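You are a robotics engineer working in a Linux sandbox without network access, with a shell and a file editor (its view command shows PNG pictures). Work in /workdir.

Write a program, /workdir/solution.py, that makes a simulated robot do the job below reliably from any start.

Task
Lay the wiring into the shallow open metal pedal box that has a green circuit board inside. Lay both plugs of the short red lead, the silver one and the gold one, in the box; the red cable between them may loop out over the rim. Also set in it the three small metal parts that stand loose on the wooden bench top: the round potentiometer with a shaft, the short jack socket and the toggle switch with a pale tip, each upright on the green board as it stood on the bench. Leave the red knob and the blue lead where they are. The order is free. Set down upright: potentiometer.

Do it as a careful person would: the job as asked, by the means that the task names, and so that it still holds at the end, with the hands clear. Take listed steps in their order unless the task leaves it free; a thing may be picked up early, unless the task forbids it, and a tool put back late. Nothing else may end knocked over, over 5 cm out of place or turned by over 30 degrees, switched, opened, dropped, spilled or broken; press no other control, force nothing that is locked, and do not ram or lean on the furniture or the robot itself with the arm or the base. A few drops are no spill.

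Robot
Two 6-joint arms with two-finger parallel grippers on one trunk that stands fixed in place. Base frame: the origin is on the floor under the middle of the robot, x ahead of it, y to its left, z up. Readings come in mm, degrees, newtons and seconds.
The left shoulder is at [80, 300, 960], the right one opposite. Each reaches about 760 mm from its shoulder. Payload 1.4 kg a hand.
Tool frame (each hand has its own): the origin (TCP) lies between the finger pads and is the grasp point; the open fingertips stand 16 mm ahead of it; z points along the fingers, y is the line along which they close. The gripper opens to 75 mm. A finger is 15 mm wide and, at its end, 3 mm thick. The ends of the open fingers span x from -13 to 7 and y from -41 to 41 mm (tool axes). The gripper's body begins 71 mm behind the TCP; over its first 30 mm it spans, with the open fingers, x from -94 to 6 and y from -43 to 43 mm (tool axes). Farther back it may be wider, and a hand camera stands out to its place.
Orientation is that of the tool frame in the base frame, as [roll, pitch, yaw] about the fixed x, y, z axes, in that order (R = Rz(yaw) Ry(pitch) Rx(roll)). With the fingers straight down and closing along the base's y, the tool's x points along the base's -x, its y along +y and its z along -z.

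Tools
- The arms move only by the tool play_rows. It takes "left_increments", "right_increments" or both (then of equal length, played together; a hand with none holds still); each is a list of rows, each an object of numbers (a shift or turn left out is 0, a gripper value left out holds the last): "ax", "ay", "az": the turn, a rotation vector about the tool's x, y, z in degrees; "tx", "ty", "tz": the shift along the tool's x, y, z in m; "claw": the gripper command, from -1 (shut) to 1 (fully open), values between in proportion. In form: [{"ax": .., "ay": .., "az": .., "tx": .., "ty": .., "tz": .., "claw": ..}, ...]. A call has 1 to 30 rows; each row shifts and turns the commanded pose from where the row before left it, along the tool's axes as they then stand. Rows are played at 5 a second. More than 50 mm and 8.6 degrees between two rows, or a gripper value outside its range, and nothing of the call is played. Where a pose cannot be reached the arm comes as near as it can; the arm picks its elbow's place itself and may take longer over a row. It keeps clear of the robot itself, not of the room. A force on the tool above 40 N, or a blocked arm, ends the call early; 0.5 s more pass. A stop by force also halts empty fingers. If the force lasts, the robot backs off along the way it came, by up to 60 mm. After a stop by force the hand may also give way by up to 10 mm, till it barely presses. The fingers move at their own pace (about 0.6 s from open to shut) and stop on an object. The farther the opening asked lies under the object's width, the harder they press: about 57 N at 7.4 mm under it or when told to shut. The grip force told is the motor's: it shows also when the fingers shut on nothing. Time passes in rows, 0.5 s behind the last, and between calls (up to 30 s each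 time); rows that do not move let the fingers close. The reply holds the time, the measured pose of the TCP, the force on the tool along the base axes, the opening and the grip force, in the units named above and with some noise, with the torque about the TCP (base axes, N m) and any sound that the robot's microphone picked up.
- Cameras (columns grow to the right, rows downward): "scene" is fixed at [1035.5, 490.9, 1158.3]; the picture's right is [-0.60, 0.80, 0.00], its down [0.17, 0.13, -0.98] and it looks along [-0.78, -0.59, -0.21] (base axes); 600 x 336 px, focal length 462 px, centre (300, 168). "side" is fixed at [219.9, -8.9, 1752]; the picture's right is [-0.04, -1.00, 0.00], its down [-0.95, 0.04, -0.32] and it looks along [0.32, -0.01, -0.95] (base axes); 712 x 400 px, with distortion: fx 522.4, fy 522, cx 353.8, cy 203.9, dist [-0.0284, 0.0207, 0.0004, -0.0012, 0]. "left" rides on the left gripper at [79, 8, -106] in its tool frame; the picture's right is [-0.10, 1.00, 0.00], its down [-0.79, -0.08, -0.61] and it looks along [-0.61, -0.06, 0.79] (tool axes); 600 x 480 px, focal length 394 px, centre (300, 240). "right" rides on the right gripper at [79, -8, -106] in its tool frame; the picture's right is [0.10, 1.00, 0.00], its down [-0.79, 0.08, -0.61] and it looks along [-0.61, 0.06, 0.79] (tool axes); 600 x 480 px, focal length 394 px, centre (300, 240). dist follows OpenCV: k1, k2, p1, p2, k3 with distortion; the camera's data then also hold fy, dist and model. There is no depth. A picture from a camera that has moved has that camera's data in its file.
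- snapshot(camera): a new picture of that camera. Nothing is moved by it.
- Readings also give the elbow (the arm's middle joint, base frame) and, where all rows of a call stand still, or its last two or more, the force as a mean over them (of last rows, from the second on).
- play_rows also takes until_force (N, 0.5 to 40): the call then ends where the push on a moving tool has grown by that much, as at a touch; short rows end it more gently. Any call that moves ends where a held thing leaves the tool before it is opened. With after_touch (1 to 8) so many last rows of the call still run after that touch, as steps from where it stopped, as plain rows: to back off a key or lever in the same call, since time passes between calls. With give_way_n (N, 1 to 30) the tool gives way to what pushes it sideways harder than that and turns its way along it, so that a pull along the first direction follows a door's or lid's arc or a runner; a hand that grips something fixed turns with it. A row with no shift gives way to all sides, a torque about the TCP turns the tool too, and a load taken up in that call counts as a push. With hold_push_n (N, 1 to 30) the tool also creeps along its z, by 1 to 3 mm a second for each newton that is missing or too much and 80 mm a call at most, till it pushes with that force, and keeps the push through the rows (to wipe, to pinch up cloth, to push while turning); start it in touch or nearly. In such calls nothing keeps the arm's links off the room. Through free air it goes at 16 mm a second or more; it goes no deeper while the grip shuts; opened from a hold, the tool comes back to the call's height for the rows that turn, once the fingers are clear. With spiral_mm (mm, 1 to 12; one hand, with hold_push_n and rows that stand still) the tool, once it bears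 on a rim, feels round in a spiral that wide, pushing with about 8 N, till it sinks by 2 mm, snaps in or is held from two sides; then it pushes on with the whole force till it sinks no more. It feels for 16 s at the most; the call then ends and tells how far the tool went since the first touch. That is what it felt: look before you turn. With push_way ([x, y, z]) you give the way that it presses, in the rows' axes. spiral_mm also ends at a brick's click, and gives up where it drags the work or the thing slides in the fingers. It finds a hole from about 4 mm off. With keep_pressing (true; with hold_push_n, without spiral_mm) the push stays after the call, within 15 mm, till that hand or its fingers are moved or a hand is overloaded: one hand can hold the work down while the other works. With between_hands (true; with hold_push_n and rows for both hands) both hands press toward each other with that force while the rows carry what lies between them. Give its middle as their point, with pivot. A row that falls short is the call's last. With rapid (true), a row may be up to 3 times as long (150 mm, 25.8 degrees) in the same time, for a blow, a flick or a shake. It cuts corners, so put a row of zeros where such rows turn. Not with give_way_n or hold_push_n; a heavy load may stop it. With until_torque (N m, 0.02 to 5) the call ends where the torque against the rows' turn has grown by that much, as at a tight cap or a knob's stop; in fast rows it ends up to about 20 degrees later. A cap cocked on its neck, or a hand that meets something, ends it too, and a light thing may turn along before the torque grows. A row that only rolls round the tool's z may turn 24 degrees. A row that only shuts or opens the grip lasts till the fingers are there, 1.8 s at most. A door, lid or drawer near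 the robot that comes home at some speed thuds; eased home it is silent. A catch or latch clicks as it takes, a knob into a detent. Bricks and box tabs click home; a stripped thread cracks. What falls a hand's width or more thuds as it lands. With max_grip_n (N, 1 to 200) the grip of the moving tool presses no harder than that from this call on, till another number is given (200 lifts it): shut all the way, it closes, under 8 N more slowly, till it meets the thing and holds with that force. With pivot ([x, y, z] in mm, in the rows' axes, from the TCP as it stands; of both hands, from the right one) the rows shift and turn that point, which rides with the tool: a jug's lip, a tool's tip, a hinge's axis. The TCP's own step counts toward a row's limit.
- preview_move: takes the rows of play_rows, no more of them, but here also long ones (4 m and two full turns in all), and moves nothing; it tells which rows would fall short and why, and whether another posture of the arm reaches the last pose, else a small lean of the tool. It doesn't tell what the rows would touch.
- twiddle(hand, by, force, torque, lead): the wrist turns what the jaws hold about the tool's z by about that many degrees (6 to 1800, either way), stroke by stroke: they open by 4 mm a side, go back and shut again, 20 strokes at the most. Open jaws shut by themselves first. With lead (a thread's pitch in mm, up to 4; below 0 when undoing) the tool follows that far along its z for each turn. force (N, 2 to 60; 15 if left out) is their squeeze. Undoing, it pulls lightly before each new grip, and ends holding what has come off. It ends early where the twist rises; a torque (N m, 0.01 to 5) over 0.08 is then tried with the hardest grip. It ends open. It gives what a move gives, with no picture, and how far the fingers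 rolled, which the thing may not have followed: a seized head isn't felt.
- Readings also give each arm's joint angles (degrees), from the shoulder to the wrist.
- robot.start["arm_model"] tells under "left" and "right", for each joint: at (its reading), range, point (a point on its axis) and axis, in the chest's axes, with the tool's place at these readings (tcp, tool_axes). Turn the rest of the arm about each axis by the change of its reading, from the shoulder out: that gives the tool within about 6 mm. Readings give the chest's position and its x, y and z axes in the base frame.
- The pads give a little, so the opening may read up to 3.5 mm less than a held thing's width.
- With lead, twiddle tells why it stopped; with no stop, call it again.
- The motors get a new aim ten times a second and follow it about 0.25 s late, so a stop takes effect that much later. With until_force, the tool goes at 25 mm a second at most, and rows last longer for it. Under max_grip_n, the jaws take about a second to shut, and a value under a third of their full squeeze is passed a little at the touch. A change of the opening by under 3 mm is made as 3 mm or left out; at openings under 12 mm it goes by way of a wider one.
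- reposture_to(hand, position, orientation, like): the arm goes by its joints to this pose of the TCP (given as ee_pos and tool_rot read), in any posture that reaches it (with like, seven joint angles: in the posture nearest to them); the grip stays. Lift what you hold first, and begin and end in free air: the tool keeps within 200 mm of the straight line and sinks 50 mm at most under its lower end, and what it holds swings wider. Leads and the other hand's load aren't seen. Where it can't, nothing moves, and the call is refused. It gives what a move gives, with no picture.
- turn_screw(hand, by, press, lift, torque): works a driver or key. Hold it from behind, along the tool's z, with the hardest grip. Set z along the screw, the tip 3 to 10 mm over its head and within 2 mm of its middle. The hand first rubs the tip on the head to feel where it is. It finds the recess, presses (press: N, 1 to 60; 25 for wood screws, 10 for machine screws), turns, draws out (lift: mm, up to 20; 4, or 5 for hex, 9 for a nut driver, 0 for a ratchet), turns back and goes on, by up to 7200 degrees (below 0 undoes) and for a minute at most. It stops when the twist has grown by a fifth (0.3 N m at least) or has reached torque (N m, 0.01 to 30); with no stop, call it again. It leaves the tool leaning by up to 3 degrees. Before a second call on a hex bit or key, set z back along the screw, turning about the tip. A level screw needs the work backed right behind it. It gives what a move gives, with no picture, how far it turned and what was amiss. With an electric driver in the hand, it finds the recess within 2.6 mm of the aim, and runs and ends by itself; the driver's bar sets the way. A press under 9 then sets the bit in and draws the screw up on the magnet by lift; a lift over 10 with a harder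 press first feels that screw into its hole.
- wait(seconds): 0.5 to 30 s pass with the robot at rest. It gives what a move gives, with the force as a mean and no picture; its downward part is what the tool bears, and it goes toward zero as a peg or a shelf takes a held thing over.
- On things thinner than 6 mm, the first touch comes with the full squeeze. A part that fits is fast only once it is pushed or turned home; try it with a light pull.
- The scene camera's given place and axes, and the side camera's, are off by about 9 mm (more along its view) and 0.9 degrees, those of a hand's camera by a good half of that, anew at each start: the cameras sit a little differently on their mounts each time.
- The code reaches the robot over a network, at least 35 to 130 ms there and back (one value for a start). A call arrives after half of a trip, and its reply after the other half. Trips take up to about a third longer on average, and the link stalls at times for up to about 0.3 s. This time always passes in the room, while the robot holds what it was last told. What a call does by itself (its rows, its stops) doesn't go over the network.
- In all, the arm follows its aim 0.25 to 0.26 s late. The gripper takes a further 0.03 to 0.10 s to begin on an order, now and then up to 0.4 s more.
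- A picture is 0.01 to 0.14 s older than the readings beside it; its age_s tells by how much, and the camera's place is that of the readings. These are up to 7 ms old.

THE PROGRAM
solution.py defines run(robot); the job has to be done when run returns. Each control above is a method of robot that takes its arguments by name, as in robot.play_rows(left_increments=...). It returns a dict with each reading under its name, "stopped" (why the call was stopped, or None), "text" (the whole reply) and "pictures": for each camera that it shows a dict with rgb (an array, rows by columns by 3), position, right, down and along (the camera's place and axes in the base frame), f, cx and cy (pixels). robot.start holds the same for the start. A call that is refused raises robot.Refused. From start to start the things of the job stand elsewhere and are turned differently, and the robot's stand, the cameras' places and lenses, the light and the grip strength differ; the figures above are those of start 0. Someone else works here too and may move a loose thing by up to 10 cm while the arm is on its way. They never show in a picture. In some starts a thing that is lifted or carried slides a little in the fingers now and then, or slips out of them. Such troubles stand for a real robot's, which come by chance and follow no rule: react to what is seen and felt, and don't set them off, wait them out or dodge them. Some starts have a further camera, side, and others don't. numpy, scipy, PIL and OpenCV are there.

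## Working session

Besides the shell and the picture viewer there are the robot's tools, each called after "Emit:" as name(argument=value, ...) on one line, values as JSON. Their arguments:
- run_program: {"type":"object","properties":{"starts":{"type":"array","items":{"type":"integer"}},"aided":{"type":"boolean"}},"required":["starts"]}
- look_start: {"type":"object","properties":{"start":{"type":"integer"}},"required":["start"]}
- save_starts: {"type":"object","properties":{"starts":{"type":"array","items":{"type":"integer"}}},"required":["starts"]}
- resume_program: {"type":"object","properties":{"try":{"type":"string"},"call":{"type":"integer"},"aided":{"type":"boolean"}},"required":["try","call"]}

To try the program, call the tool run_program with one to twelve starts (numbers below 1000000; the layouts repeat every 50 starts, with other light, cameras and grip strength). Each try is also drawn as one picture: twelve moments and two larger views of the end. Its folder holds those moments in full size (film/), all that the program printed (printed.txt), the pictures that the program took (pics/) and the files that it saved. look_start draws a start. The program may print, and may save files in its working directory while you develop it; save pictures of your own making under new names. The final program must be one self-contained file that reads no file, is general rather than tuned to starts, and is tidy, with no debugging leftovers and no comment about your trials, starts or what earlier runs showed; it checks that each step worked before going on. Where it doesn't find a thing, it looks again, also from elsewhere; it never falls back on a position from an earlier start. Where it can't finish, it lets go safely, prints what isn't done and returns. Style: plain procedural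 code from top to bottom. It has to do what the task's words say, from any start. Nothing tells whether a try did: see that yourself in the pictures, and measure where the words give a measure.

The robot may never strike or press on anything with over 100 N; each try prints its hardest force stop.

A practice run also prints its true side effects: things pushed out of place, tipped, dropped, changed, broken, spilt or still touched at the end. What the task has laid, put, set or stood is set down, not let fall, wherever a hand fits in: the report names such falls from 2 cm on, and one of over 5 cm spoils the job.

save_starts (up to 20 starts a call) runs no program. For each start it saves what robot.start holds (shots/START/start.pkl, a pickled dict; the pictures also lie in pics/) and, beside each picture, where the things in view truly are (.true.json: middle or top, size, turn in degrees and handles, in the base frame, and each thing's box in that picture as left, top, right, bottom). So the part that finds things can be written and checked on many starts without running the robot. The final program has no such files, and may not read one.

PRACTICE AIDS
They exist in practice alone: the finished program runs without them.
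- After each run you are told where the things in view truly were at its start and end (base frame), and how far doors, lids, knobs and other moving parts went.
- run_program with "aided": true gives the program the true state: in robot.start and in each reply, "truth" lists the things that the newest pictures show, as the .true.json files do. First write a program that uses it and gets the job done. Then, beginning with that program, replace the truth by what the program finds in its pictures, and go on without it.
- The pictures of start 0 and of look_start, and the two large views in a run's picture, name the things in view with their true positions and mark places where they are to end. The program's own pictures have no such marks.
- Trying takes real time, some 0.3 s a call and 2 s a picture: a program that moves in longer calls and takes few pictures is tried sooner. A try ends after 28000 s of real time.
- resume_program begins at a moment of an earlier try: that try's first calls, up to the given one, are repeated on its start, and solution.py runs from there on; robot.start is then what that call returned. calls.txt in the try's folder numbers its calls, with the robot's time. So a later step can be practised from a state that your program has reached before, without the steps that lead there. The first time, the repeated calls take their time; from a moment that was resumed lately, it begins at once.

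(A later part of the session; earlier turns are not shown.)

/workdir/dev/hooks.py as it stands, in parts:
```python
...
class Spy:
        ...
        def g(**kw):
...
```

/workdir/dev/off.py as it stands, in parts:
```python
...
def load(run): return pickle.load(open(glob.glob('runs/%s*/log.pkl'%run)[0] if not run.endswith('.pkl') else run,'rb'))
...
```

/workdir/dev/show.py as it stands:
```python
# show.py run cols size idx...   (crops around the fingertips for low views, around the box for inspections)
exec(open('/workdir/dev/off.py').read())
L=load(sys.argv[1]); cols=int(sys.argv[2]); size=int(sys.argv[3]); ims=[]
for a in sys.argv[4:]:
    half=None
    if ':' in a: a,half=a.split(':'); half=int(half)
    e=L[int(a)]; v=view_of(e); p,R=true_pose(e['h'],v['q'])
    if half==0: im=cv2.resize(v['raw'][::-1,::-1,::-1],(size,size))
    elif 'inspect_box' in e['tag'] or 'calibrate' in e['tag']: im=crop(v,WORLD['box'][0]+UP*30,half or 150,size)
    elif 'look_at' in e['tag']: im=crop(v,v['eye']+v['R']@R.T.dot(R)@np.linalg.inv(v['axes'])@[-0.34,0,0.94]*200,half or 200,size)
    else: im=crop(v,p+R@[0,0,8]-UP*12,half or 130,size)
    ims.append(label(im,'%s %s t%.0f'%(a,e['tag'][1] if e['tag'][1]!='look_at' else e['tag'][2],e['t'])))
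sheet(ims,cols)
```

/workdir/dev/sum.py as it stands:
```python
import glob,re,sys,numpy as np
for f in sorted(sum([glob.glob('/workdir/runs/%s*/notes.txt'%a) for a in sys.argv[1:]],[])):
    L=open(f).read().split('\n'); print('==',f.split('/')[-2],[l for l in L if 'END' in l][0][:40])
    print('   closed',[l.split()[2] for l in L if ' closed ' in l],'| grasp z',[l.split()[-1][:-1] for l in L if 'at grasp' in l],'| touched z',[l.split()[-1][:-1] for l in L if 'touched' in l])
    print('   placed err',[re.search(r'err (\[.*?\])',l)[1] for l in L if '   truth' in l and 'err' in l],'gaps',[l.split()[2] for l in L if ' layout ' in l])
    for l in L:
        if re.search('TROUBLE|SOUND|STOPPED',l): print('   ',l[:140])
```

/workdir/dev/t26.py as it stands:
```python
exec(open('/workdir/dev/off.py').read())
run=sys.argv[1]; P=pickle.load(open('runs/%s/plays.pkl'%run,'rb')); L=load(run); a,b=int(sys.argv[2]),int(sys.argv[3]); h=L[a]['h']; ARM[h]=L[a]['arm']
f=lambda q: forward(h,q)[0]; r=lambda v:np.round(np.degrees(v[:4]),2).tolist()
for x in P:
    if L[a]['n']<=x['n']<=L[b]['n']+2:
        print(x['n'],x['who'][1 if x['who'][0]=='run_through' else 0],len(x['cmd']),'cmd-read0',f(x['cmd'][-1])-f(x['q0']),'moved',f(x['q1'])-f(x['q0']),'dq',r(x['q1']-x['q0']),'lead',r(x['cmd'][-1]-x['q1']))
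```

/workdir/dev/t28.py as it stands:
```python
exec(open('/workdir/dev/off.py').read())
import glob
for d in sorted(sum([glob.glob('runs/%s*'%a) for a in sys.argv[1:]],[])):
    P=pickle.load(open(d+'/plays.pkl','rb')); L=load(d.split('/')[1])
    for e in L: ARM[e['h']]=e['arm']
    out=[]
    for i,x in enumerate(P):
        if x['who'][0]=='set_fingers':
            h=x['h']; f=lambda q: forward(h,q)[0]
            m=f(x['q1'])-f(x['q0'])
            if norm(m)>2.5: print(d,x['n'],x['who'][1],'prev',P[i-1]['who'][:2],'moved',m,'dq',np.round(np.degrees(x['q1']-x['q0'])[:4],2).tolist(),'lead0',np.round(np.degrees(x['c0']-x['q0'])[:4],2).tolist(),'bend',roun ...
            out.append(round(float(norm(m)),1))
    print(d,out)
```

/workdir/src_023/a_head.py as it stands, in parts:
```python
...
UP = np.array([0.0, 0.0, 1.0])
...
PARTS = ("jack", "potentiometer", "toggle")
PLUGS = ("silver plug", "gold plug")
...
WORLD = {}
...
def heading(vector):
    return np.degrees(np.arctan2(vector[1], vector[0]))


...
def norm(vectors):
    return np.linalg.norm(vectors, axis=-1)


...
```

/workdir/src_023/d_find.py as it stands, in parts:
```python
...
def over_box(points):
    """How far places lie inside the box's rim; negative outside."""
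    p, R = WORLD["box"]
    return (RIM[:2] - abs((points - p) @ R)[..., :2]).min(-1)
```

```bash
cd /workdir && python dev/sum.py 026; sed -n '/===== silver/,$p' runs/026_start65/notes.txt | cut -c1-170; python dev/t28.py 026 | grep -v prev
```

```text
== 026_start108 [56] END 285.9 187 cpu 21.49 ['jack', 'p
   closed ['7.8', '4.9', '6.7', '14.2', '13.9'] | grasp z ['1.1', '-0.9', '0.8', '-1.1', '-0.2'] | touched z ['-0.5', '1.4', '0.9', '1.2', '1.4']
   placed err ['[ 1.5  0.9 -0.5]', '[ 2.9 -1.5 -2.5]', '[ 3.9 -1.8 -2.5]', '[-0.1  0.7  0. ]', '[2.8 2.5 0. ]'] gaps ['6.0', '6.1', '4.9', '4.9', '5.4']
== 026_start111 [51] END 281.7 182 cpu 20.92 ['jack', 'p
   closed ['7.7', '4.5', '6.7', '14.1', '13.4'] | grasp z ['0.5', '0.6', '0.6', '-0.3', '-0.4', '2.9', '3.1'] | touched z ['', '-0.6', '0.1', '1.4', '1.7']
   placed err ['[ 1.1  0.5 -1.5]', '[ 2.1 -1.2 -0.5]', '[ 0.7  0.6 -1.5]', '[-1.7 -0.   0. ]', '[ 0.1 -0.7  0. ]'] gaps ['7.2', '7.3', '7.1', '6.7', '5.4']
== 026_start175 [48] END 278.1 184 cpu 20.34 ['jack', 'p
   closed ['7.8', '4.7', '6.5', '13.5', '13.5'] | grasp z ['1.1', '0.4', '-0.2', '0.5', '1.3'] | touched z ['', '1.4', '1.5', '1.4', '0.4']
   placed err ['[-0.5 -2.2 -0.5]', '[ 1.4 -5.4 -0.5]', '[ 5.2 -2.7 -1.5]', '[ 0.3 -0.4  0. ]', '[-4.6 -3.2  1. ]'] gaps ['5.9', '5.6', '2.8', '3.3', '-0.4']
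== 026_start64 [49] END 240.0 149 cpu 20.39 ['jack', 'p
   closed ['7.7', '4.5', '6.7', '13.7', '13.5'] | grasp z ['0.3', '1.1', '-0.4', '0.7', '1.2'] | touched z ['0.2', '', '0.6', '', '0.4']
   placed err ['[ 2.1  1.8 -0.5]', '[ 1.1  2.7 -1.5]', '[ 1.9  0.4 -0.5]', '[ 1.4  2.8 -2. ]', '[ 4.5  2.6 -1. ]'] gaps ['5.6', '5.4', '4.6', '4.3', '4.8']
== 026_start65 [68] END 314.8 208 cpu 26.69 ['jack', 'p
   closed ['7.9', '4.7', '6.6', '13.9', '13.6'] | grasp z ['-1.2', '-0.8', '0.8', '1.1', '', '18.5', '13.6', '12.7', '10.2', '', '7.3', '9.4', '4.2', '1.8'] | touched z ['1.4', '1.2', '-0.5', '0.7', '0.6']
   placed err ['[ 0.6  0.9 -1.5]', '[ 0.6  0.3 -0.5]', '[ 4.  -1.  -0.5]', '[ 2.2 -0.7  1. ]', '[-0.9 -0.1  0. ]'] gaps ['5.2', '5.6', '5.2', '3.4', '0.7', '0.1', '0.7', '1.2']
    [47] TROUBLE the right arm was stopped (None)
    [47] TROUBLE the right arm was stopped (None)
    [53] TROUBLE the fingers do not get down to the gold plug
    [59] TROUBLE the fingers do not get down to the gold plug
== 026_start66 [59] END 281.3 167 cpu 24.2 ['potentiome
   closed ['7.8', '4.6', '6.5', '13.8', '13.5'] | grasp z ['-0.4', '-0.8', '0.1', '-1.1', '-0.4'] | touched z ['1.1', '0.2', '1.3', '1.3', '0.3']
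   placed err ['[-0.2  0.  -1.5]', '[ 1.6 -1.7 -1.5]', '[ 3.6  0.1 -1.5]', '[-1.5  0.1  0. ]', '[ 3.6 -0.7  1. ]'] gaps ['6.4', '6.8', '4.0', '2.7', '-24.3']
[34] ===== silver plug 165.7 105
[35] survey [ 551.1 -216.   860. ] gold plug None 0 
[35] survey [ 551.1 -216.   860. ] silver plug [ 488.9 -185.4  867. ] 0.25 | err [ 6.4 -2.7  0.5] tilt 90 yaw -90.0
[36] survey [420, -200, 860.0] gold plug [ 481.6 -244.9  864. ] 0.67 | err [-0.7 -2.3 -2.9] tilt 90 yaw 90.0
[37] locate gold plug 0 [ 481.5 -247.2  864.9] [ 1. -0. -0.] 0.67 | err [-0.8 -4.4 -1.8] tilt 90 yaw 90.0
[37] survey [420, -200, 860.0] silver plug [ 481.3 -184.6  864.4] 0.58 | err [-1.3 -1.8 -2.6] tilt 90 yaw -90.0
[38] locate silver plug 0 [ 482.4 -183.8  864.1] [ 1. -0. -0.] 0.63 | err [-0.2 -1.  -2.8] tilt 90 yaw -90.0
[38] layout 3.4 [568.2 -39.7 896. ] 25
[38] grasp silver plug tilt 35 36 az -1 w 37
[39] track silver plug [ 0.1 -0.4  3.3] 0.57 | err [-0.1 -1.4  0.7] tilt 90 yaw -90.0
[39] at grasp [-1.1  0.9  1.1]
[40] track silver plug [-0.7 -1.  -0.5] 0.45 | err [-0.8 -2.3  0.2] tilt 90 yaw -90.0
[40] closed 13.9 [ 5.6 -0.  11.8]
[41] load silver plug 1 [0.7 0.8 0.1] [0.9 0.4 0. ] 0 0.48 13.9 | err [-2.2  1.8  1.2] tilt 88 yaw -78.0
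[41] box 21 True [-0.7  3.   0.2] [ 0.2 -1.1  0.7]
[41] release silver plug tilt 37 az 41 miss 2
[41] touched [-2.3 -1.4  0.7]
[42] load silver plug 1 [ 0.1 -0.1  0.2] [ 0.9  0.5 -0. ] 1 0.49 13.8 | err [-0.7 -2.6  2.1] tilt 90 yaw -63.0
[42]    truth | err [ 2.2 -0.7  1. ] tilt 90 yaw -63.0
[43] box 37 True [ 0.8 -2.2  0. ] [ 0.1 -0.3  0.4]
[43] inspect jack 0 [-0.3  1.3 -0.3] 0.42 | err [ 0.5  0.4 -0.9] tilt 0 yaw -156.0
[43] inspect potentiometer 0 [ 0.2 -0.2 -0.2] 0.49 | err [-0.2 -0.  -0.5] tilt 0 yaw 155.0
[43] inspect toggle 0 [-0.4  0.6  0.1] 0.52 | err [-0.2  1.2 -0.7] tilt 0 yaw 154.0
[43] inspect silver plug 0 [-9.9 -2.2 -0.7] 0.63 | err [ 0.6 -0.4  0.2] tilt 90 yaw -72.0
[43] ===== gold plug 202.5 130
[44] locate gold plug 0 [ 579.1 -129.9  867. ] [0.9 0.5 0. ] 0.69 | err [-3.3 -6.5 -1. ] tilt 88 yaw -67.0
[44] layout 0.7 [579.6 -60.5 896. ] 13
[44] grasp gold plug tilt 36 47 az 52 w 30
[45] track gold plug [0.9 7.  1.4] 0.62 | err [-2.4  0.3  0.3] tilt 88 yaw -67.0
[45] grasp gold plug tilt 36 46 az 44 w 30
[46] track gold plug [0.6 0.5 0.6] 0.54 | err [-1.8  0.8  0.9] tilt 88 yaw -67.0
[46] at grasp [ 7.   6.3 19. ]
[47] track gold plug [ 1.3 -1.4 -1.8] 0.52 | err [-0.5 -0.4 -1. ] tilt 88 yaw -67.0
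[47] TROUBLE the right arm was stopped (None)
[47] TROUBLE the right arm was stopped (None)
[48] box 35 True [-0.2 -0.8 -0.5] [ 0.3  0.1 -0.4]
[48] inspect jack 0 [-0.6 -0.7 -0.1] 0.45 | err [-0.   0.7 -1. ] tilt 0 yaw -156.0
[48] inspect potentiometer 0 [-0.2 -0.3 -0.5] 0.51 | err [-0.5  0.7 -1. ] tilt 0 yaw 155.0
[48] inspect toggle 0 [-0.9 -1.2  0.3] 0.55 | err [-1.1  0.  -0.4] tilt 0 yaw 154.0
[48] inspect silver plug 0 [-1.2 -0.6 -0.5] 0.6 | err [-0.6  0.1 -0. ] tilt 90 yaw -72.0
[48] ===== gold plug 224.5 144
[49] locate gold plug 0 [ 582.  -127.   867.7] [0.9 0.5 0. ] 0.71 | err [ 0.3 -2.6 -0.5] tilt 88 yaw -68.0
[49] layout 0.1 [579.3 -61.6 896. ] 12
[49] grasp gold plug tilt 36 43 az 45 w 24
[50] track gold plug [1.4 2.6 0.4] 0.66 | err [ 1.7  0.1 -0.3] tilt 88 yaw -68.0
[50] at grasp [ 5.8 -2.9 18.5]
[51] track gold plug [-1.7  2.7 -0.3] 0.53 | err [ 0.1  2.7 -0.6] tilt 88 yaw -67.0
[51] at grasp [ 4.5 -6.9 13.6]
[52] track gold plug [ 0.9  1.1 -0.4] 0.49 | err [ 0.9  3.8 -1.1] tilt 88 yaw -68.0
[52] at grasp [ 2.8 -6.2 12.7]
[53] track gold plug [ 0.2  0.6 -0.3] 0.47 | err [-2.4  4.  -1.1] tilt 90 yaw -60.0
[53] TROUBLE the fingers do not get down to the gold plug
[54] box 34 True [-1.8  1.2  0. ] [ 0.2  0.1 -1. ]
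[54] inspect jack 0 [0.3 0.2 0.3] 0.47 | err [-0.2 -0.2 -0.7] tilt 0 yaw -157.0
[54] inspect potentiometer 0 [0.2 0.3 0.5] 0.51 | err [-0.1  0.4 -0.5] tilt 0 yaw 154.0
[54] inspect toggle 0 [ 0.8  0.7 -0.1] 0.53 | err [-0.6  0.1 -0.5] tilt 0 yaw 153.0
[54] inspect silver plug 0 [ 0.4 -0.5  0.4] 0.6 | err [-0.2 -0.2 -0.8] tilt 90 yaw -75.0
[54] ===== gold plug 245.0 159
[55] locate gold plug 0 [ 583.8 -125.6  864.7] [0.9 0.5 0. ] 0.73 | err [ 2.  -2.5 -2.4] tilt 89 yaw -62.0
[55] layout 0.7 [577.2 -61.3 896. ] 11
[55] grasp gold plug tilt 36 45 az 53 w 24
[56] track gold plug [-1.3  2.   3. ] 0.64 | err [ 0.7 -0.5  0.6] tilt 89 yaw -62.0
[56] at grasp [-0.7 -4.1 10.2]
[57] track gold plug [-1.5  2.4 -0.2] 0.5 | err [-0.8  2.8  0.4] tilt 90 yaw -60.0
[57] at grasp [ 2.1 -4.5  8. ]
[58] track gold plug [ 0.3  0.7 -0.3] 0.45 | err [-1.5  4.5  0.2] tilt 90 yaw -60.0
[58] at grasp [ 0.9 -4.2  7.3]
[59] track gold plug [-0.1 -0.3  0.1] 0.48 | err [-4.1  3.8  0.2] tilt 90 yaw -60.0
[59] TROUBLE the fingers do not get down to the gold plug
[60] box 36 True [-2.1  1.6 -0.1] [ 0.3 -0.1 -1.1]
[60] inspect jack 0 [ 0.1  0.2 -0.2] 0.59 | err [ 0.3 -0.1 -0.9] tilt 0 yaw -158.0
[60] inspect potentiometer 0 [-0.   0.1 -0.3] 0.48 | err [-0.8 -0.1 -0.8] tilt 0 yaw 153.0
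[60] inspect toggle 0 [-0.4 -0.3  0.1] 0.55 | err [-1.2  0.2 -0.4] tilt 0 yaw 152.0
[60] inspect silver plug 0 [ 0.3 -0.3  0.1] 0.64 | err [-0.8 -0.5 -0.7] tilt 90 yaw -76.0
[60] ===== gold plug 267.8 176
[61] locate gold plug 0 [ 581.7 -126.3  867.5] [ 0.9  0.5 -0. ] 0.73 | err [ 0.1 -2.7  0.7] tilt 90 yaw -60.0
[61] layout 1.2 [575.  -60.4 896. ] 10
[61] grasp gold plug tilt 36 45 az 53 w 24
[62] track gold plug [0.9 2.7 0.2] 0.66 | err [1.1 0.  0.7] tilt 90 yaw -60.0
[62] at grasp [ 0.1 -3.8  9.4]
[63] track gold plug [-1.7  2.1  0.1] 0.51 | err [-0.6  2.   0.8] tilt 90 yaw -60.0
[63] at grasp [ 1.5 -1.8  4.2]
[64] track gold plug [-0.4  0.3 -0.3] 0.47 | err [-2.4  1.8  0.5] tilt 90 yaw -60.0
[64] at grasp [-0.2 -2.2  1.8]
[65] track gold plug [-0.4 -0.2 -0. ] 0.45 | err [-4.7  2.4  0.6] tilt 90 yaw -60.0
[65] closed 13.6 [ 5.1  0.  13.6]
[66] load gold plug 1 [0.8 0.2 0.7] [1.  0.3 0. ] 2 0.39 13.6 | err [-3.9  1.2  0.9] tilt 86 yaw -84.0
[66] box 15 True [-3.5  2.4  2. ] [ 0.1  0.4 -4.2]
[66] release gold plug tilt 44 az 14 miss 1
[66] touched [-1.2 -1.4  0.6]
[67] load gold plug 1 [-0.2  0.1  0.2] [ 1.   0.2 -0. ] 1 0.37 13.6 | err [-3.  -1.5  1.2] tilt 90 yaw -80.0
[67]    truth | err [-0.9 -0.1  0. ] tilt 90 yaw -80.0
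[68] box 31 True [-1.2 -0.9 -0.2] [ 0.2 -0.  -1.4]
[68] inspect jack 0 [-0.2 -0.1  0.2] 0.56 | err [-0.4  0.8 -0.6] tilt 0 yaw -160.0
[68] inspect potentiometer 0 [-0.1 -0.1  0.3] 0.52 | err [-0.6  0.3 -0.5] tilt 0 yaw 151.0
[68] inspect toggle 0 [-0.4 -0.3  0.4] 0.56 | err [-1.9  0.3 -0.1] tilt 0 yaw 150.0
[68] inspect silver plug 0 [ 5.1  5.6 -0.1] 0.68 | err [ 0.1  1.  -1.3] tilt 88 yaw -74.0
[68] inspect gold plug 0 [-0.8 -0.2 -1. ] 0.68 | err [-0.6  0.2 -0. ] tilt 90 yaw -79.0
[68] END 314.8 208 cpu 26.69 ['jack', 'potentiometer', 'toggle', 'silver plug', 'gold plug']
runs/026_start108 [2.2, 1.5, 0.6, 1.0, 1.9, 0.1, 0.2, 1.8, 1.6, 1.2]
runs/026_start111 [1.8, 0.4, 1.7, 0.8, 0.5, 0.6, 0.6, 1.6, 2.5, 0.5]
runs/026_start175 [0.3, 9.2, 0.8, 0.7, 1.6, 4.8, 1.1, 0.8, 1.1, 0.5]
runs/026_start64 [2.3, 0.2, 0.6, 1.2, 1.7, 0.3, 0.8, 1.9, 1.1, 1.8]
runs/026_start65 [0.2, 3.5, 1.1, 0.5, 0.2, 0.6, 1.4, 1.9, 0.6, 1.2]
runs/026_start66 [2.9, 0.1, 0.3, 0.3, 2.5, 4.3, 0.6, 2.5, 0.7, 0.1]
```

```bash
cd /workdir && sed -n '/===== silver/,$p' runs/026_start66/notes.txt | cut -c1-170; python dev/t28.py 026 | grep prev;  python dev/show.py 026_start65 4 400 41:0 43:0 44:0 46:0 47 51 57 65
```

```text
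[33] ===== silver plug 166.7 97
[34] survey [ 583.9 -237.6  860. ] gold plug None 0 
[34] survey [ 583.9 -237.6  860. ] silver plug [615.2 -23.1 895.1] 0.17 | err [146.5 169.5  28.1] tilt 90 yaw -90.0
[35] survey [420, -200, 860.0] gold plug [ 474.4 -240.6  866.7] 0.69 | err [-8.1 -0.   0.2] tilt 90 yaw 90.0
[36] locate gold plug 0 [ 478.2 -243.1  863.1] [ 1. -0. -0.] 0.68 | err [-4.4 -2.4 -3.9] tilt 90 yaw 90.0
[36] survey [420, -200, 860.0] silver plug [ 476.3 -180.7  863.9] 0.56 | err [-5.6 -0.  -3.2] tilt 90 yaw -90.0
[37] locate silver plug 0 [ 478.4 -180.4  864.4] [1. 0. 0.] 0.65 | err [-3.6  0.2 -2.7] tilt 90 yaw -90.0
[37] layout 2.7 [609.4 -72.9 896. ] 7
[37] grasp silver plug tilt 40 40 az 0 w 37
[38] track silver plug [ 0.9 -0.5  3. ] 0.47 | err [-2.7 -0.2  0.5] tilt 90 yaw -90.0
[38] at grasp [-0.5 -1.  -1.1]
[39] track silver plug [-0.8 -1.8 -0.2] 0.42 | err [-3.5 -2.   0.4] tilt 90 yaw -90.0
[39] closed 13.8 [ 3.6 -0.  10.7]
[40] load silver plug 1 [ 1.2 -0.1 -0.2] [1.  0.1 0. ] 0 0.38 13.8 | err [-3.4 -0.6  1.9] tilt 87 yaw -121.0
[40] box 27 True [-0.7  0.3  1.8] [ 0.4 -0.3 -0.3]
[40] release silver plug tilt 42 az 12 miss 2
[40] touched [-1.3 -1.7  1.3]
[41] load silver plug 1 [-0.   0.2  0.3] [1.  0.1 0. ] 1 0.38 13.8 | err [-3.7 -1.5  1.4] tilt 89 yaw -104.0
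[41]    truth | err [-1.5  0.1  0. ] tilt 89 yaw -104.0
[42] box 48 True [-2.9 -1.1  0.9] [-0.   0.1 -0.2]
[42] inspect jack 0 [ 3.4  0.7 -0.5] 0.42 | err [ 1.9  1.1 -0.7] tilt 0 yaw 120.0
[42] inspect potentiometer 0 [ 4.5 15.1 -0.3] 0.34 | err [ 2.9  2.7 -1.3] tilt 0 yaw 123.0
[42] inspect toggle 0 [0.6 0.2 1. ] 0.61 | err [0.5 0.1 0.1] tilt 0 yaw -57.0
[42] inspect silver plug 0 [ 0.6  5.2 -1.1] 0.49 | err [ 3.   1.2 -1.1] tilt 91 yaw -99.0
[43] box 50 True [ 0.6 -0.5 -0.2] [ 0.1  0.  -0.2]
[43] inspect potentiometer 25 [ 2.3 12.9  0.2] 0.57 | err [ 0.6  0.5 -0.9] tilt 0 yaw 123.0
[43] ===== gold plug 208.6 125
[44] locate gold plug 0 [ 576.3 -162.5  864.2] [ 1.  -0.1 -0. ] 0.66 | err [-1.7 -3.6 -3.7] tilt 90 yaw -95.0
[44] layout -24.3 [600.1 -99.4 896. ] -14
[44] grasp gold plug tilt 42 42 az -1 w 37
[45] track gold plug [2.2 2.7 4.3] 0.47 | err [ 0.5 -0.9  0.6] tilt 90 yaw -95.0
[45] grasp gold plug tilt 42 42 az -1 w 37
[46] track gold plug [-0.  -0.3  0.1] 0.48 | err [ 0.5 -1.2  0.7] tilt 90 yaw -95.0
[46] at grasp [ 0.9  0.1 -0.4]
[47] track gold plug [ 1.8  0.2 -1. ] 0.39 | err [ 2.3 -1.1 -0.5] tilt 90 yaw -95.0
[47] closed 13.5 [ 4.5  0.  12. ]
[48] load gold plug 1 [ 0.5 -0.4  0. ] [ 1.  -0.2  0. ] 0 0.38 13.5 | err [ 0.9 -2.1  1.9] tilt 89 yaw -106.0
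[48] box 28 True [ 0.5 -1.3  1.9] [ 0.1 -0.6  0.1]
[48] release gold plug tilt 42 az -12 miss 2
[48] touched [-1.9 -0.1  0.3]
[49] load gold plug 1 [-0.3  0.2  0.1] [ 1.  -0.2  0. ] 1 0.39 13.5 | err [ 0.5 -1.1  1.7] tilt 90 yaw -102.0
[49]    truth | err [ 3.6 -0.7  1. ] tilt 90 yaw -102.0
[50] box 40 True [-0.4  0.1  1.6] [-0.2  0.2  0. ]
[50] inspect jack 0 None 0 
[50] inspect potentiometer 0 [ 2.1  0.8 -0. ] 0.43 | err [ 2.7  1.3 -0.9] tilt 0 yaw 123.0
[50] inspect toggle 0 [ 1.2  0.9 -0.4] 0.59 | err [ 1.7  1.  -0.3] tilt 0 yaw -57.0
[50] inspect silver plug 0 [-1.1  6.4 -0.1] 0.58 | err [ 2.9  0.9 -1.3] tilt 90 yaw 92.0
[50] inspect gold plug 0 [ 2.6  4.  -2.6] 0.67 | err [ 5.2  1.1 -2.7] tilt 91 yaw 61.0
[51] box 33 True [-0.   2.2 -0.2] [-0.2 -0.4 -0. ]
[51] inspect jack 25 [-1.8 -1.   0.2] 0.24 | err [ 0.   0.1 -0.5] tilt 0 yaw 120.0
[52] box 40 True [-0.1 -1.7  0.4] [-0.  -0.1  0.1]
[52] inspect jack -25 [-0.4 -1.2  0. ] 0.33 | err [ 1.5 -0.1 -0.7] tilt 0 yaw 120.0
[53] box 42 True [-0.5 -1.3  0.3] [-0.   0.2 -0.1]
[53] inspect jack 0 [-1.3 -0.7  0.2] 0.32 | err [ 0.6  0.4 -0.6] tilt 0 yaw 120.0
[53] ===== jack 254.7 154
[54] locate jack 0 [596.  -45.3 887.2] [0. 0. 1.] 0.38 | err [-1.2  1.3 -0.8] tilt 0 yaw 120.0
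[55] locate jack 25 [ 688.4 -166.3  858. ] [0. 0. 1.] 0.21 | err [  91.2 -119.8  -30. ] tilt 0 yaw 120.0
[56] locate jack -25 [597.8 -45.2 887.9] [0. 0. 1.] 0.52 | err [ 0.6  1.3 -0.1] tilt 0 yaw 120.0
[57] box 32 True [0.7 0.2 0.3] [-0.1 -0.  -0. ]
[57] inspect potentiometer 0 [-1.8 -2.1  0.2] 0.73 | err [ 0.9 -0.7 -0.6] tilt 0 yaw 123.0
[57] inspect toggle 0 [ 0.3 -3.2 -1. ] 0.63 | err [ 2.  -2.1 -1.4] tilt 0 yaw -57.0
[57] inspect silver plug 0 [-1.6 -2.5 -0. ] 0.4 | err [ 1.4 -1.6 -1.1] tilt 90 yaw 92.0
[57] inspect gold plug 0 [-3.4 -2.8  1.2] 0.44 | err [ 1.8 -1.8 -1.1] tilt 91 yaw 61.0
[57] inspect jack 0 [ 0.  -1.9 -0.6] 0.35 | err [ 0.6 -0.6 -0.6] tilt 0 yaw 120.0
[58] box 29 True [ 0.7  1.5 -0.5] [-0.  -0.4  0.2]
[58] inspect jack 25 [9.9 6.7 0.4] 0.19 | err [10.5  8.   0.4] tilt 0 yaw 120.0
[59] box 29 True [ 0.7 -1.6 -0.3] [-2.1  0.  -1.1]
[59] inspect jack -25 [ 0.4 -1.4 -0.5] 0.55 | err [ 1.  -0.1 -0.5] tilt 0 yaw 120.0
[59] END 281.3 167 cpu 24.2 ['potentiometer', 'toggle', 'silver plug', 'gold plug', 'jack']
runs/026_start111 159 pick_up prev ['nudge', 'settle'] moved [ 1.5 -1.5 -1.4] dq [-0.13, -0.01, 0.44, -0.82] lead0 [0.14, -1.96, 0.47, -0.86] bend 50
runs/026_start175 59 let_go prev ['nudge', 'touch_down'] moved [-3.2  3.1 -8. ] dq [0.03, 0.08, 1.13, 0.24] lead0 [-0.08, -1.14, 1.05, 2.11] bend 32
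runs/026_start175 113 let_go prev ['nudge', 'touch_down'] moved [-0.7  0.5 -4.7] dq [0.0, -0.63, -0.69, 0.99] lead0 [0.16, -1.1, 0.7, 0.55] bend 49
runs/026_start65 52 let_go prev ['nudge', 'touch_down'] moved [-0.3 -0.1 -3.5] dq [-0.01, -0.44, -0.16, 0.13] lead0 [-0.02, -1.0, -0.38, 0.33] bend 51
runs/026_start66 45 pick_up prev ['nudge', 'settle'] moved [ 2.3 -0.6  1.6] dq [-0.07, -0.08, -0.09, -0.59] lead0 [0.08, 0.53, -0.32, -0.49] bend 110
runs/026_start66 85 pick_up prev ['nudge', 'settle'] moved [ 1.7 -0.4  1.8] dq [0.0, 0.01, -0.19, -0.2] lead0 [0.24, 0.64, -0.32, -0.21] bend 101
runs/026_start66 93 let_go prev ['nudge', 'touch_down'] moved [-0.7  1.  -4.1] dq [0.02, -0.4, -0.18, 0.47] lead0 [0.39, -0.47, 0.59, -0.02] bend 47
```

View /workdir/m.png

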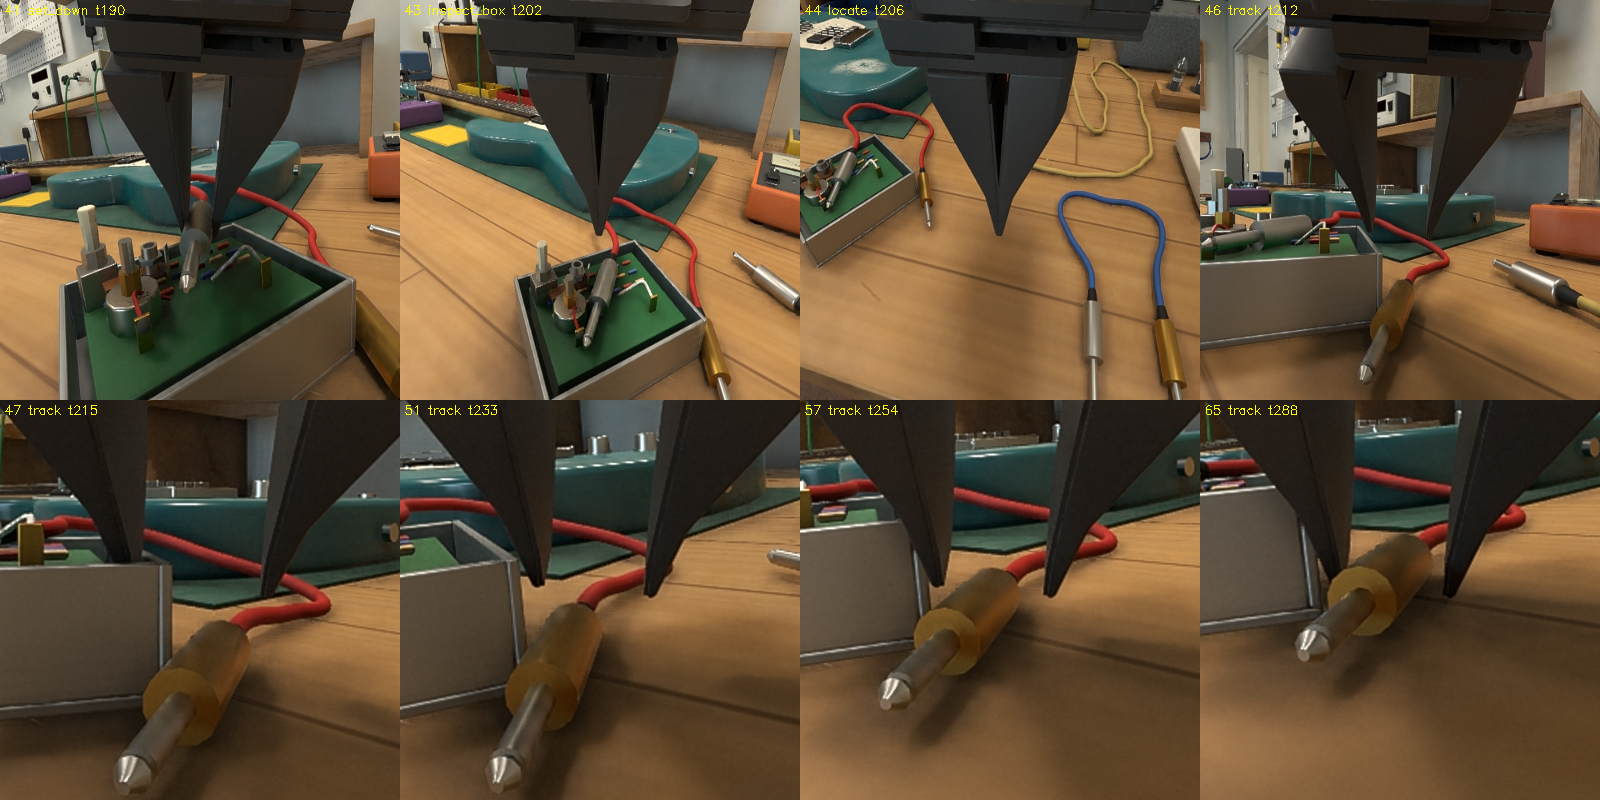

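```bash
cd /workdir && python dev/show.py 026_start66 4 400 33:110 40:150 41:150 42:110 43:110 49:150 50:110 59:110; sed -n '/===== potent/,/===== silver/p' runs/026_start66/notes.txt | grep "layout\|inspect\|truth" | cut -c1-150; python dev/t26.py 026_start66 40 42
```

```text
[22] layout 6.8 [572.2 -57.  887.5] 0
[26]    truth | err [ 1.6 -1.7 -1.5] tilt 1 yaw 134.0
[27] inspect jack 0 [-0.2  0.1  0.1] 0.54 | err [-0.2 -0.4 -0.3] tilt 0 yaw 120.0
[27] inspect potentiometer 0 [-2.1  2.1  0.3] 0.51 | err [-0.6  0.4 -0.2] tilt 0 yaw 134.0
[28] layout 4.0 [544.4 -70.5 887.5] 0
[32]    truth | err [ 3.6  0.1 -1.5] tilt 0 yaw -57.0
[33] inspect jack 0 [-1.4  0.7  0.1] 0.55 | err [-1.6  0.3 -0.3] tilt 0 yaw 120.0
[33] inspect potentiometer 0 [-0.2  0.1 -0.8] 0.51 | err [-0.8  0.6 -1. ] tilt 0 yaw 134.0
[33] inspect toggle 0 [-3.8  0.8 -0.4] 0.63 | err [-0.1 -0.1 -0.9] tilt 0 yaw -57.0
115 glide 4 cmd-read0 [ 1.8  8.1 -6.6] moved [-0.5  2.1 -6.8] dq [0.24, -1.71, -2.15, 1.89] lead [0.3, -0.67, -0.97, -0.31]
116 nudge 3 cmd-read0 [4.5 9.2 0.2] moved [1.5 2.  0.1] dq [0.12, -0.51, -0.87, 0.25] lead [0.38, -0.36, -0.1, -1.5]
117 nudge 3 cmd-read0 [4.  8.8 0.2] moved [1.3 0.8 0.9] dq [0.02, 0.13, 0.29, -0.7] lead [0.46, -0.59, -0.38, -1.24]
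118 glide 4 cmd-read0 [ -1.4   2.8 -11.4] moved [-1.4 -0.5 -7.2] dq [0.03, -0.1, 1.3, -1.06] lead [0.14, -0.34, 0.39, -0.88]
120 set_fingers 4 cmd-read0 [ 0.   3.3 -4.2] moved [1.4 2.  0.4] dq [0.01, 0.08, 0.35, -0.93] lead [0.13, -0.43, 0.04, 0.05]
121 glide 9 cmd-read0 [ 1.2  2.5 39.4] moved [ 1.2  1.9 29.8] dq [0.05, 2.85, -0.36, 0.42] lead [0.08, 1.14, 0.4, -0.38]
122 travel 7 cmd-read0 [-60.5 -11.9  38.7] moved [-59.9 -13.9  39.5] dq [0.27, -0.21, -15.83, 29.68] lead [0.18, -0.45, -0.7, 0.47]
124 travel 8 cmd-read0 [  6.  -19.7  -3.4] moved [  4.7 -19.2   0.7] dq [-4.48, -2.88, -5.97, 6.31] lead [-0.18, -1.74, -2.42, 1.56]
```

View /workdir/m.png

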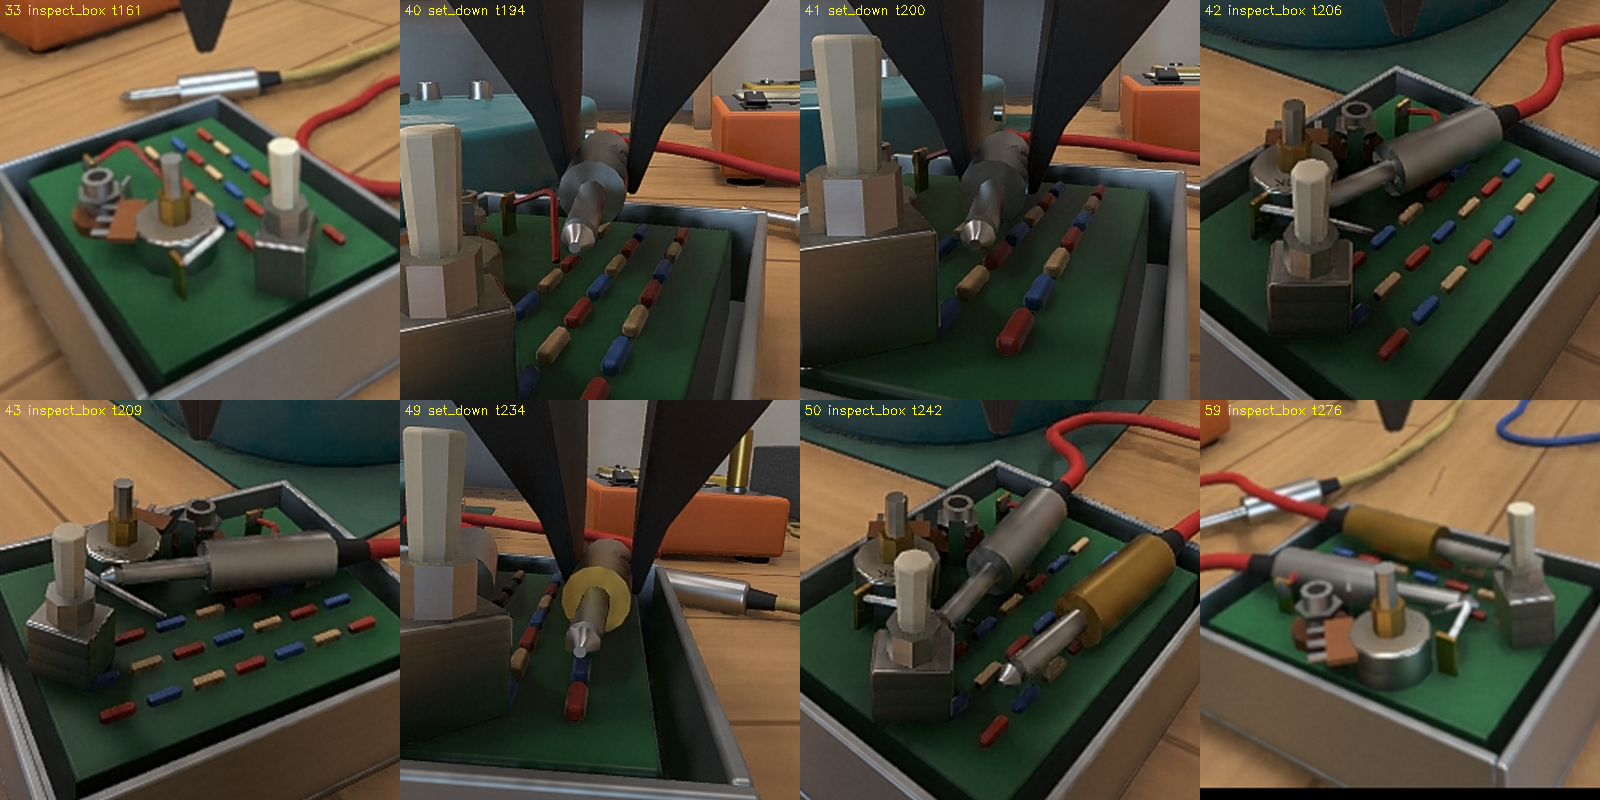

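```bash
cd /workdir && cat > dev/t34.py <<'P'
exec(open('/workdir/dev/off.py').read())
NAMES={'jack':'spare jack','potentiometer':'potentiometer','toggle':'spare toggle','silver plug':'red lead silver plug','gold plug':'red lead gold plug'}
for d in sorted(sum([glob.glob('runs/%s*/log.pkl'%a) for a in sys.argv[1:]],[])):
    L=load(d); out=''
    for plug in PLUGS:
        I=[i for i,e in enumerate(L) if e['tag'][1]=='set_down' and e['arm']['load'][0]==plug]
        if not I: continue
        i=I[-1]; a,b=L[i],L[i+2 if i+2<len(L) else i+1]
        WORLD.update(b['world']); g=L[i+1]['seen'][plug]; s=b['seen'][plug]
        pos=lambda j,n: next((np.array(t['centre']) for k in range(j,-1,-1) for t in L[k]['truth'] or [] if t['name']==NAMES[n]),None)
        side=np.cross(UP,g[1])
        if i+2<len(L): out+=' | %s h %3.0f dh %3.0f side %4.1f'%(plug[:4],heading(g[1]),heading(s[1])-heading(g[1]),(s[0]-g[0])@side)
        out+=' parts '+str([int(norm(pos(i+1,n)-pos(I[0]-1,n))) for n in PARTS])
    I=[i for i,e in enumerate(L) if e['tag'][2]=='pick_up' or e['tag'][2]=='approach']
    e=[L[i] for i in I if 'silver plug' in L[i]['placed']]
    if e:
        e=e[0]; WORLD.update(e['world']); p,u=e['seen']['gold plug']
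        out+=' | gold wall %s dist %.0f h %.0f'%([int(-over_box(p+s*u)) for s in (-40,-20,0,20)],norm(p-e['seen']['silver plug'][0]),heading(u))
    print(d[5:-8],out)
P
python dev/t34.py 017 018 019 022 023 024 026
```

```text
017_start10  | silv h  16 dh  -1 side -0.9 parts [0, 0, 0] | gold h   2 dh  -3 side -4.3 parts [0, 0, 1] | gold wall [8, 13, 24, 35] dist 72 h 25
017_start11  | silv h   8 dh  -8 side -0.3 parts [0, 0, 0] parts [0, 0, 1] | gold wall [36, 33, 30, 27] dist 83 h 12
017_start15  | silv h -19 dh  -4 side  2.1 parts [0, 0, 0] parts [1, 0, 0] | gold wall [85, 73, 61, 49] dist 122 h 5
017_start16  | silv h  23 dh  -8 side -2.6 parts [7, 11, 7] | gold h   7 dh  -1 side -0.5 parts [0, 1, 1] | gold wall [39, 32, 25, 18] dist 73 h 21
017_start8  | silv h  30 dh  -0 side -1.6 parts [0, 0, 0] parts [2, 2, 2] | gold wall [40, 40, 39, 39] dist 88 h 40
017_start9  | silv h  14 dh   1 side -0.4 parts [0, 0, 0] parts [0, 1, 0] | gold wall [39, 33, 26, 20] dist 77 h 19
018_start18  | silv h  16 dh  -4 side -5.3 parts [0, 0, 0] parts [3, 2, 2] | gold wall [50, 46, 42, 38] dist 87 h 28
018_start20  | silv h  55 dh   2 side -4.7 parts [0, 0, 0] parts [1, 0, 0] | gold wall [35, 34, 33, 32] dist 71 h 58
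018_start21  | silv h -10 dh   3 side -0.4 parts [0, 0, 0] parts [0, 0, 1] | gold wall [59, 49, 38, 28] dist 97 h 11
018_start22  | silv h   8 dh   1 side -4.7 parts [0, 0, 0] parts [2, 3, 2] | gold wall [68, 60, 52, 43] dist 106 h 30
018_start23  | silv h   6 dh   1 side -2.9 parts [0, 0, 0] parts [0, 1, 1] | gold wall [95, 85, 75, 64] dist 123 h 38
018_start24  | silv h -23 dh   3 side -0.9 parts [0, 0, 0] | gold h -22 dh   4 side -1.9 parts [0, 0, 0] | gold wall [65, 71, 77, 83] dist 140 h 17
019_start25  | silv h  12 dh -29 side  3.5 parts [0, 0, 0] | gold wall [61, 60, 58, 56] dist 113 h 5
019_start26  | gold h   5 dh   1 side  2.9 parts [2, 2, 2] | gold wall [100, 87, 74, 62] dist 124 h 38
019_start27  | gold h -16 dh   4 side  5.0 parts [0, 0, 0] | gold wall [62, 45, 43, 54] dist 120 h 13
019_start29  | silv h  26 dh   8 side -7.6 parts [0, 0, 0] parts [0, 0, 0] | gold wall [13, 6, 15, 23] dist 75 h 40
019_start50  | silv h  -2 dh   0 side -0.2 parts [3, 0, 2] parts [1, 0, 1] | gold wall [94, 84, 75, 65] dist 120 h 27
019_start52  | silv h  14 dh   4 side  2.7 parts [3, 11, 0] | gold wall [28, 23, 17, 12] dist 59 h 10
022_start30  | silv h  16 dh  -0 side  3.4 parts [0, 0, 0] | gold h  10 dh -11 side  7.5 parts [0, 0, 0] | gold wall [71, 60, 49, 39] dist 104 h 34
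022_start51  | silv h  10 dh   2 side  0.6 parts [0, 0, 0] parts [0, 0, 0] | gold wall [77, 64, 50, 36] dist 114 h 35
022_start53  | silv h  19 dh   4 side -0.9 parts [0, 0, 0] parts [0, 0, 0] | gold wall [66, 60, 54, 48] dist 101 h 41
022_start54  | silv h  13 dh  -1 side  1.3 parts [0, 0, 0] | gold h   6 dh  -6 side  4.5 parts [0, 0, 0] | gold wall [45, 37, 29, 21] dist 83 h 19
022_start56  | silv h   1 dh   4 side -2.9 parts [1, 0, 0] | gold h   2 dh  -4 side  5.0 parts [1, 1, 0] | gold wall [96, 80, 65, 49] dist 136 h 39
022_start75  | silv h  15 dh  -3 side -1.1 parts [0, 0, 0] parts [0, 0, 0] | gold wall [51, 44, 36, 28] dist 88 h 22
023_start30  | silv h  16 dh  -0 side  2.7 parts [0, 0, 0] | gold h  11 dh   4 side  3.2 parts [0, 0, 0] | gold wall [72, 61, 50, 40] dist 108 h 34
023_start54  | silv h  11 dh  -2 side  0.6 parts [0, 0, 0] parts [0, 0, 0] | gold wall [46, 38, 31, 24] dist 87 h 17
023_start58  | silv h  33 dh  -5 side -4.5 parts [0, 0, 0] parts [0, 0, 0] | gold wall [39, 39, 39, 39] dist 85 h 39
023_start59  | silv h  17 dh   1 side -0.8 parts [0, 0, 0] parts [0, 0, 1] | gold wall [38, 30, 23, 16] dist 73 h 22
023_start60  | silv h  17 dh  -7 side -3.1 parts [0, 0, 0] | gold h   2 dh  -1 side  0.8 parts [0, 0, 0] | gold wall [11, 13, 25, 38] dist 80 h 19
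023_start75  | silv h  24 dh  -3 side -1.0 parts [1, 1, 0] parts [0, 0, 0] | gold wall [41, 33, 25, 16] dist 75 h 24
024_start104  | silv h  15 dh  -3 side  2.0 parts [0, 0, 0] | gold h   8 dh  -0 side  4.4 parts [0, 0, 0] | gold wall [47, 39, 31, 23] dist 86 h 21
024_start125  | silv h  12 dh  -1 side -0.1 parts [0, 0, 0] | gold h   6 dh  -4 side  1.4 parts [1, 0, 1] | gold wall [37, 32, 27, 22] dist 77 h 15
024_start58  | silv h  30 dh   0 side -2.6 parts [0, 0, 0] parts [0, 0, 0] | gold wall [35, 35, 35, 35] dist 84 h 40
024_start61  | silv h   9 dh  -9 side -8.7 parts [0, 0, 0] parts [0, 0, 0] | gold wall [32, 30, 27, 25] dist 76 h 11
024_start62  | silv h   6 dh   2 side -3.9 parts [0, 0, 0] parts [2, 2, 2] | gold wall [81, 74, 66, 59] dist 109 h 28
024_start63  | silv h  20 dh  -1 side  0.4 parts [0, 0, 0] | gold h  14 dh  -9 side  6.1 parts [0, 0, 0] | gold wall [67, 58, 50, 42] dist 100 h 36
026_start108  | silv h  29 dh   1 side -1.9 parts [0, 0, 0] parts [0, 0, 0] | gold wall [36, 35, 35, 34] dist 85 h 42
026_start111  | silv h   9 dh  -7 side -2.4 parts [0, 0, 1] parts [0, 0, 0] | gold wall [31, 29, 26, 23] dist 77 h 12
026_start175  | silv h  15 dh  -3 side  0.5 parts [0, 0, 0] | gold h   7 dh  -5 side  4.8 parts [0, 0, 0] | gold wall [38, 32, 26, 20] dist 77 h 16
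026_start64  | silv h  28 dh   4 side -1.8 parts [0, 0, 0] parts [0, 0, 1] | gold wall [45, 47, 49, 51] dist 108 h 53
026_start65  | silv h  25 dh  -8 side  0.0 parts [0, 0, 1] parts [0, 0, 0] | gold wall [45, 28, 10, 17] dist 96 h 30
026_start66  | silv h   7 dh -29 side  4.2 parts [0, 13, 0] | gold h -14 dh   1 side  4.5 parts [0, 0, 0] | gold wall [49, 48, 46, 45] dist 104 h -5
```

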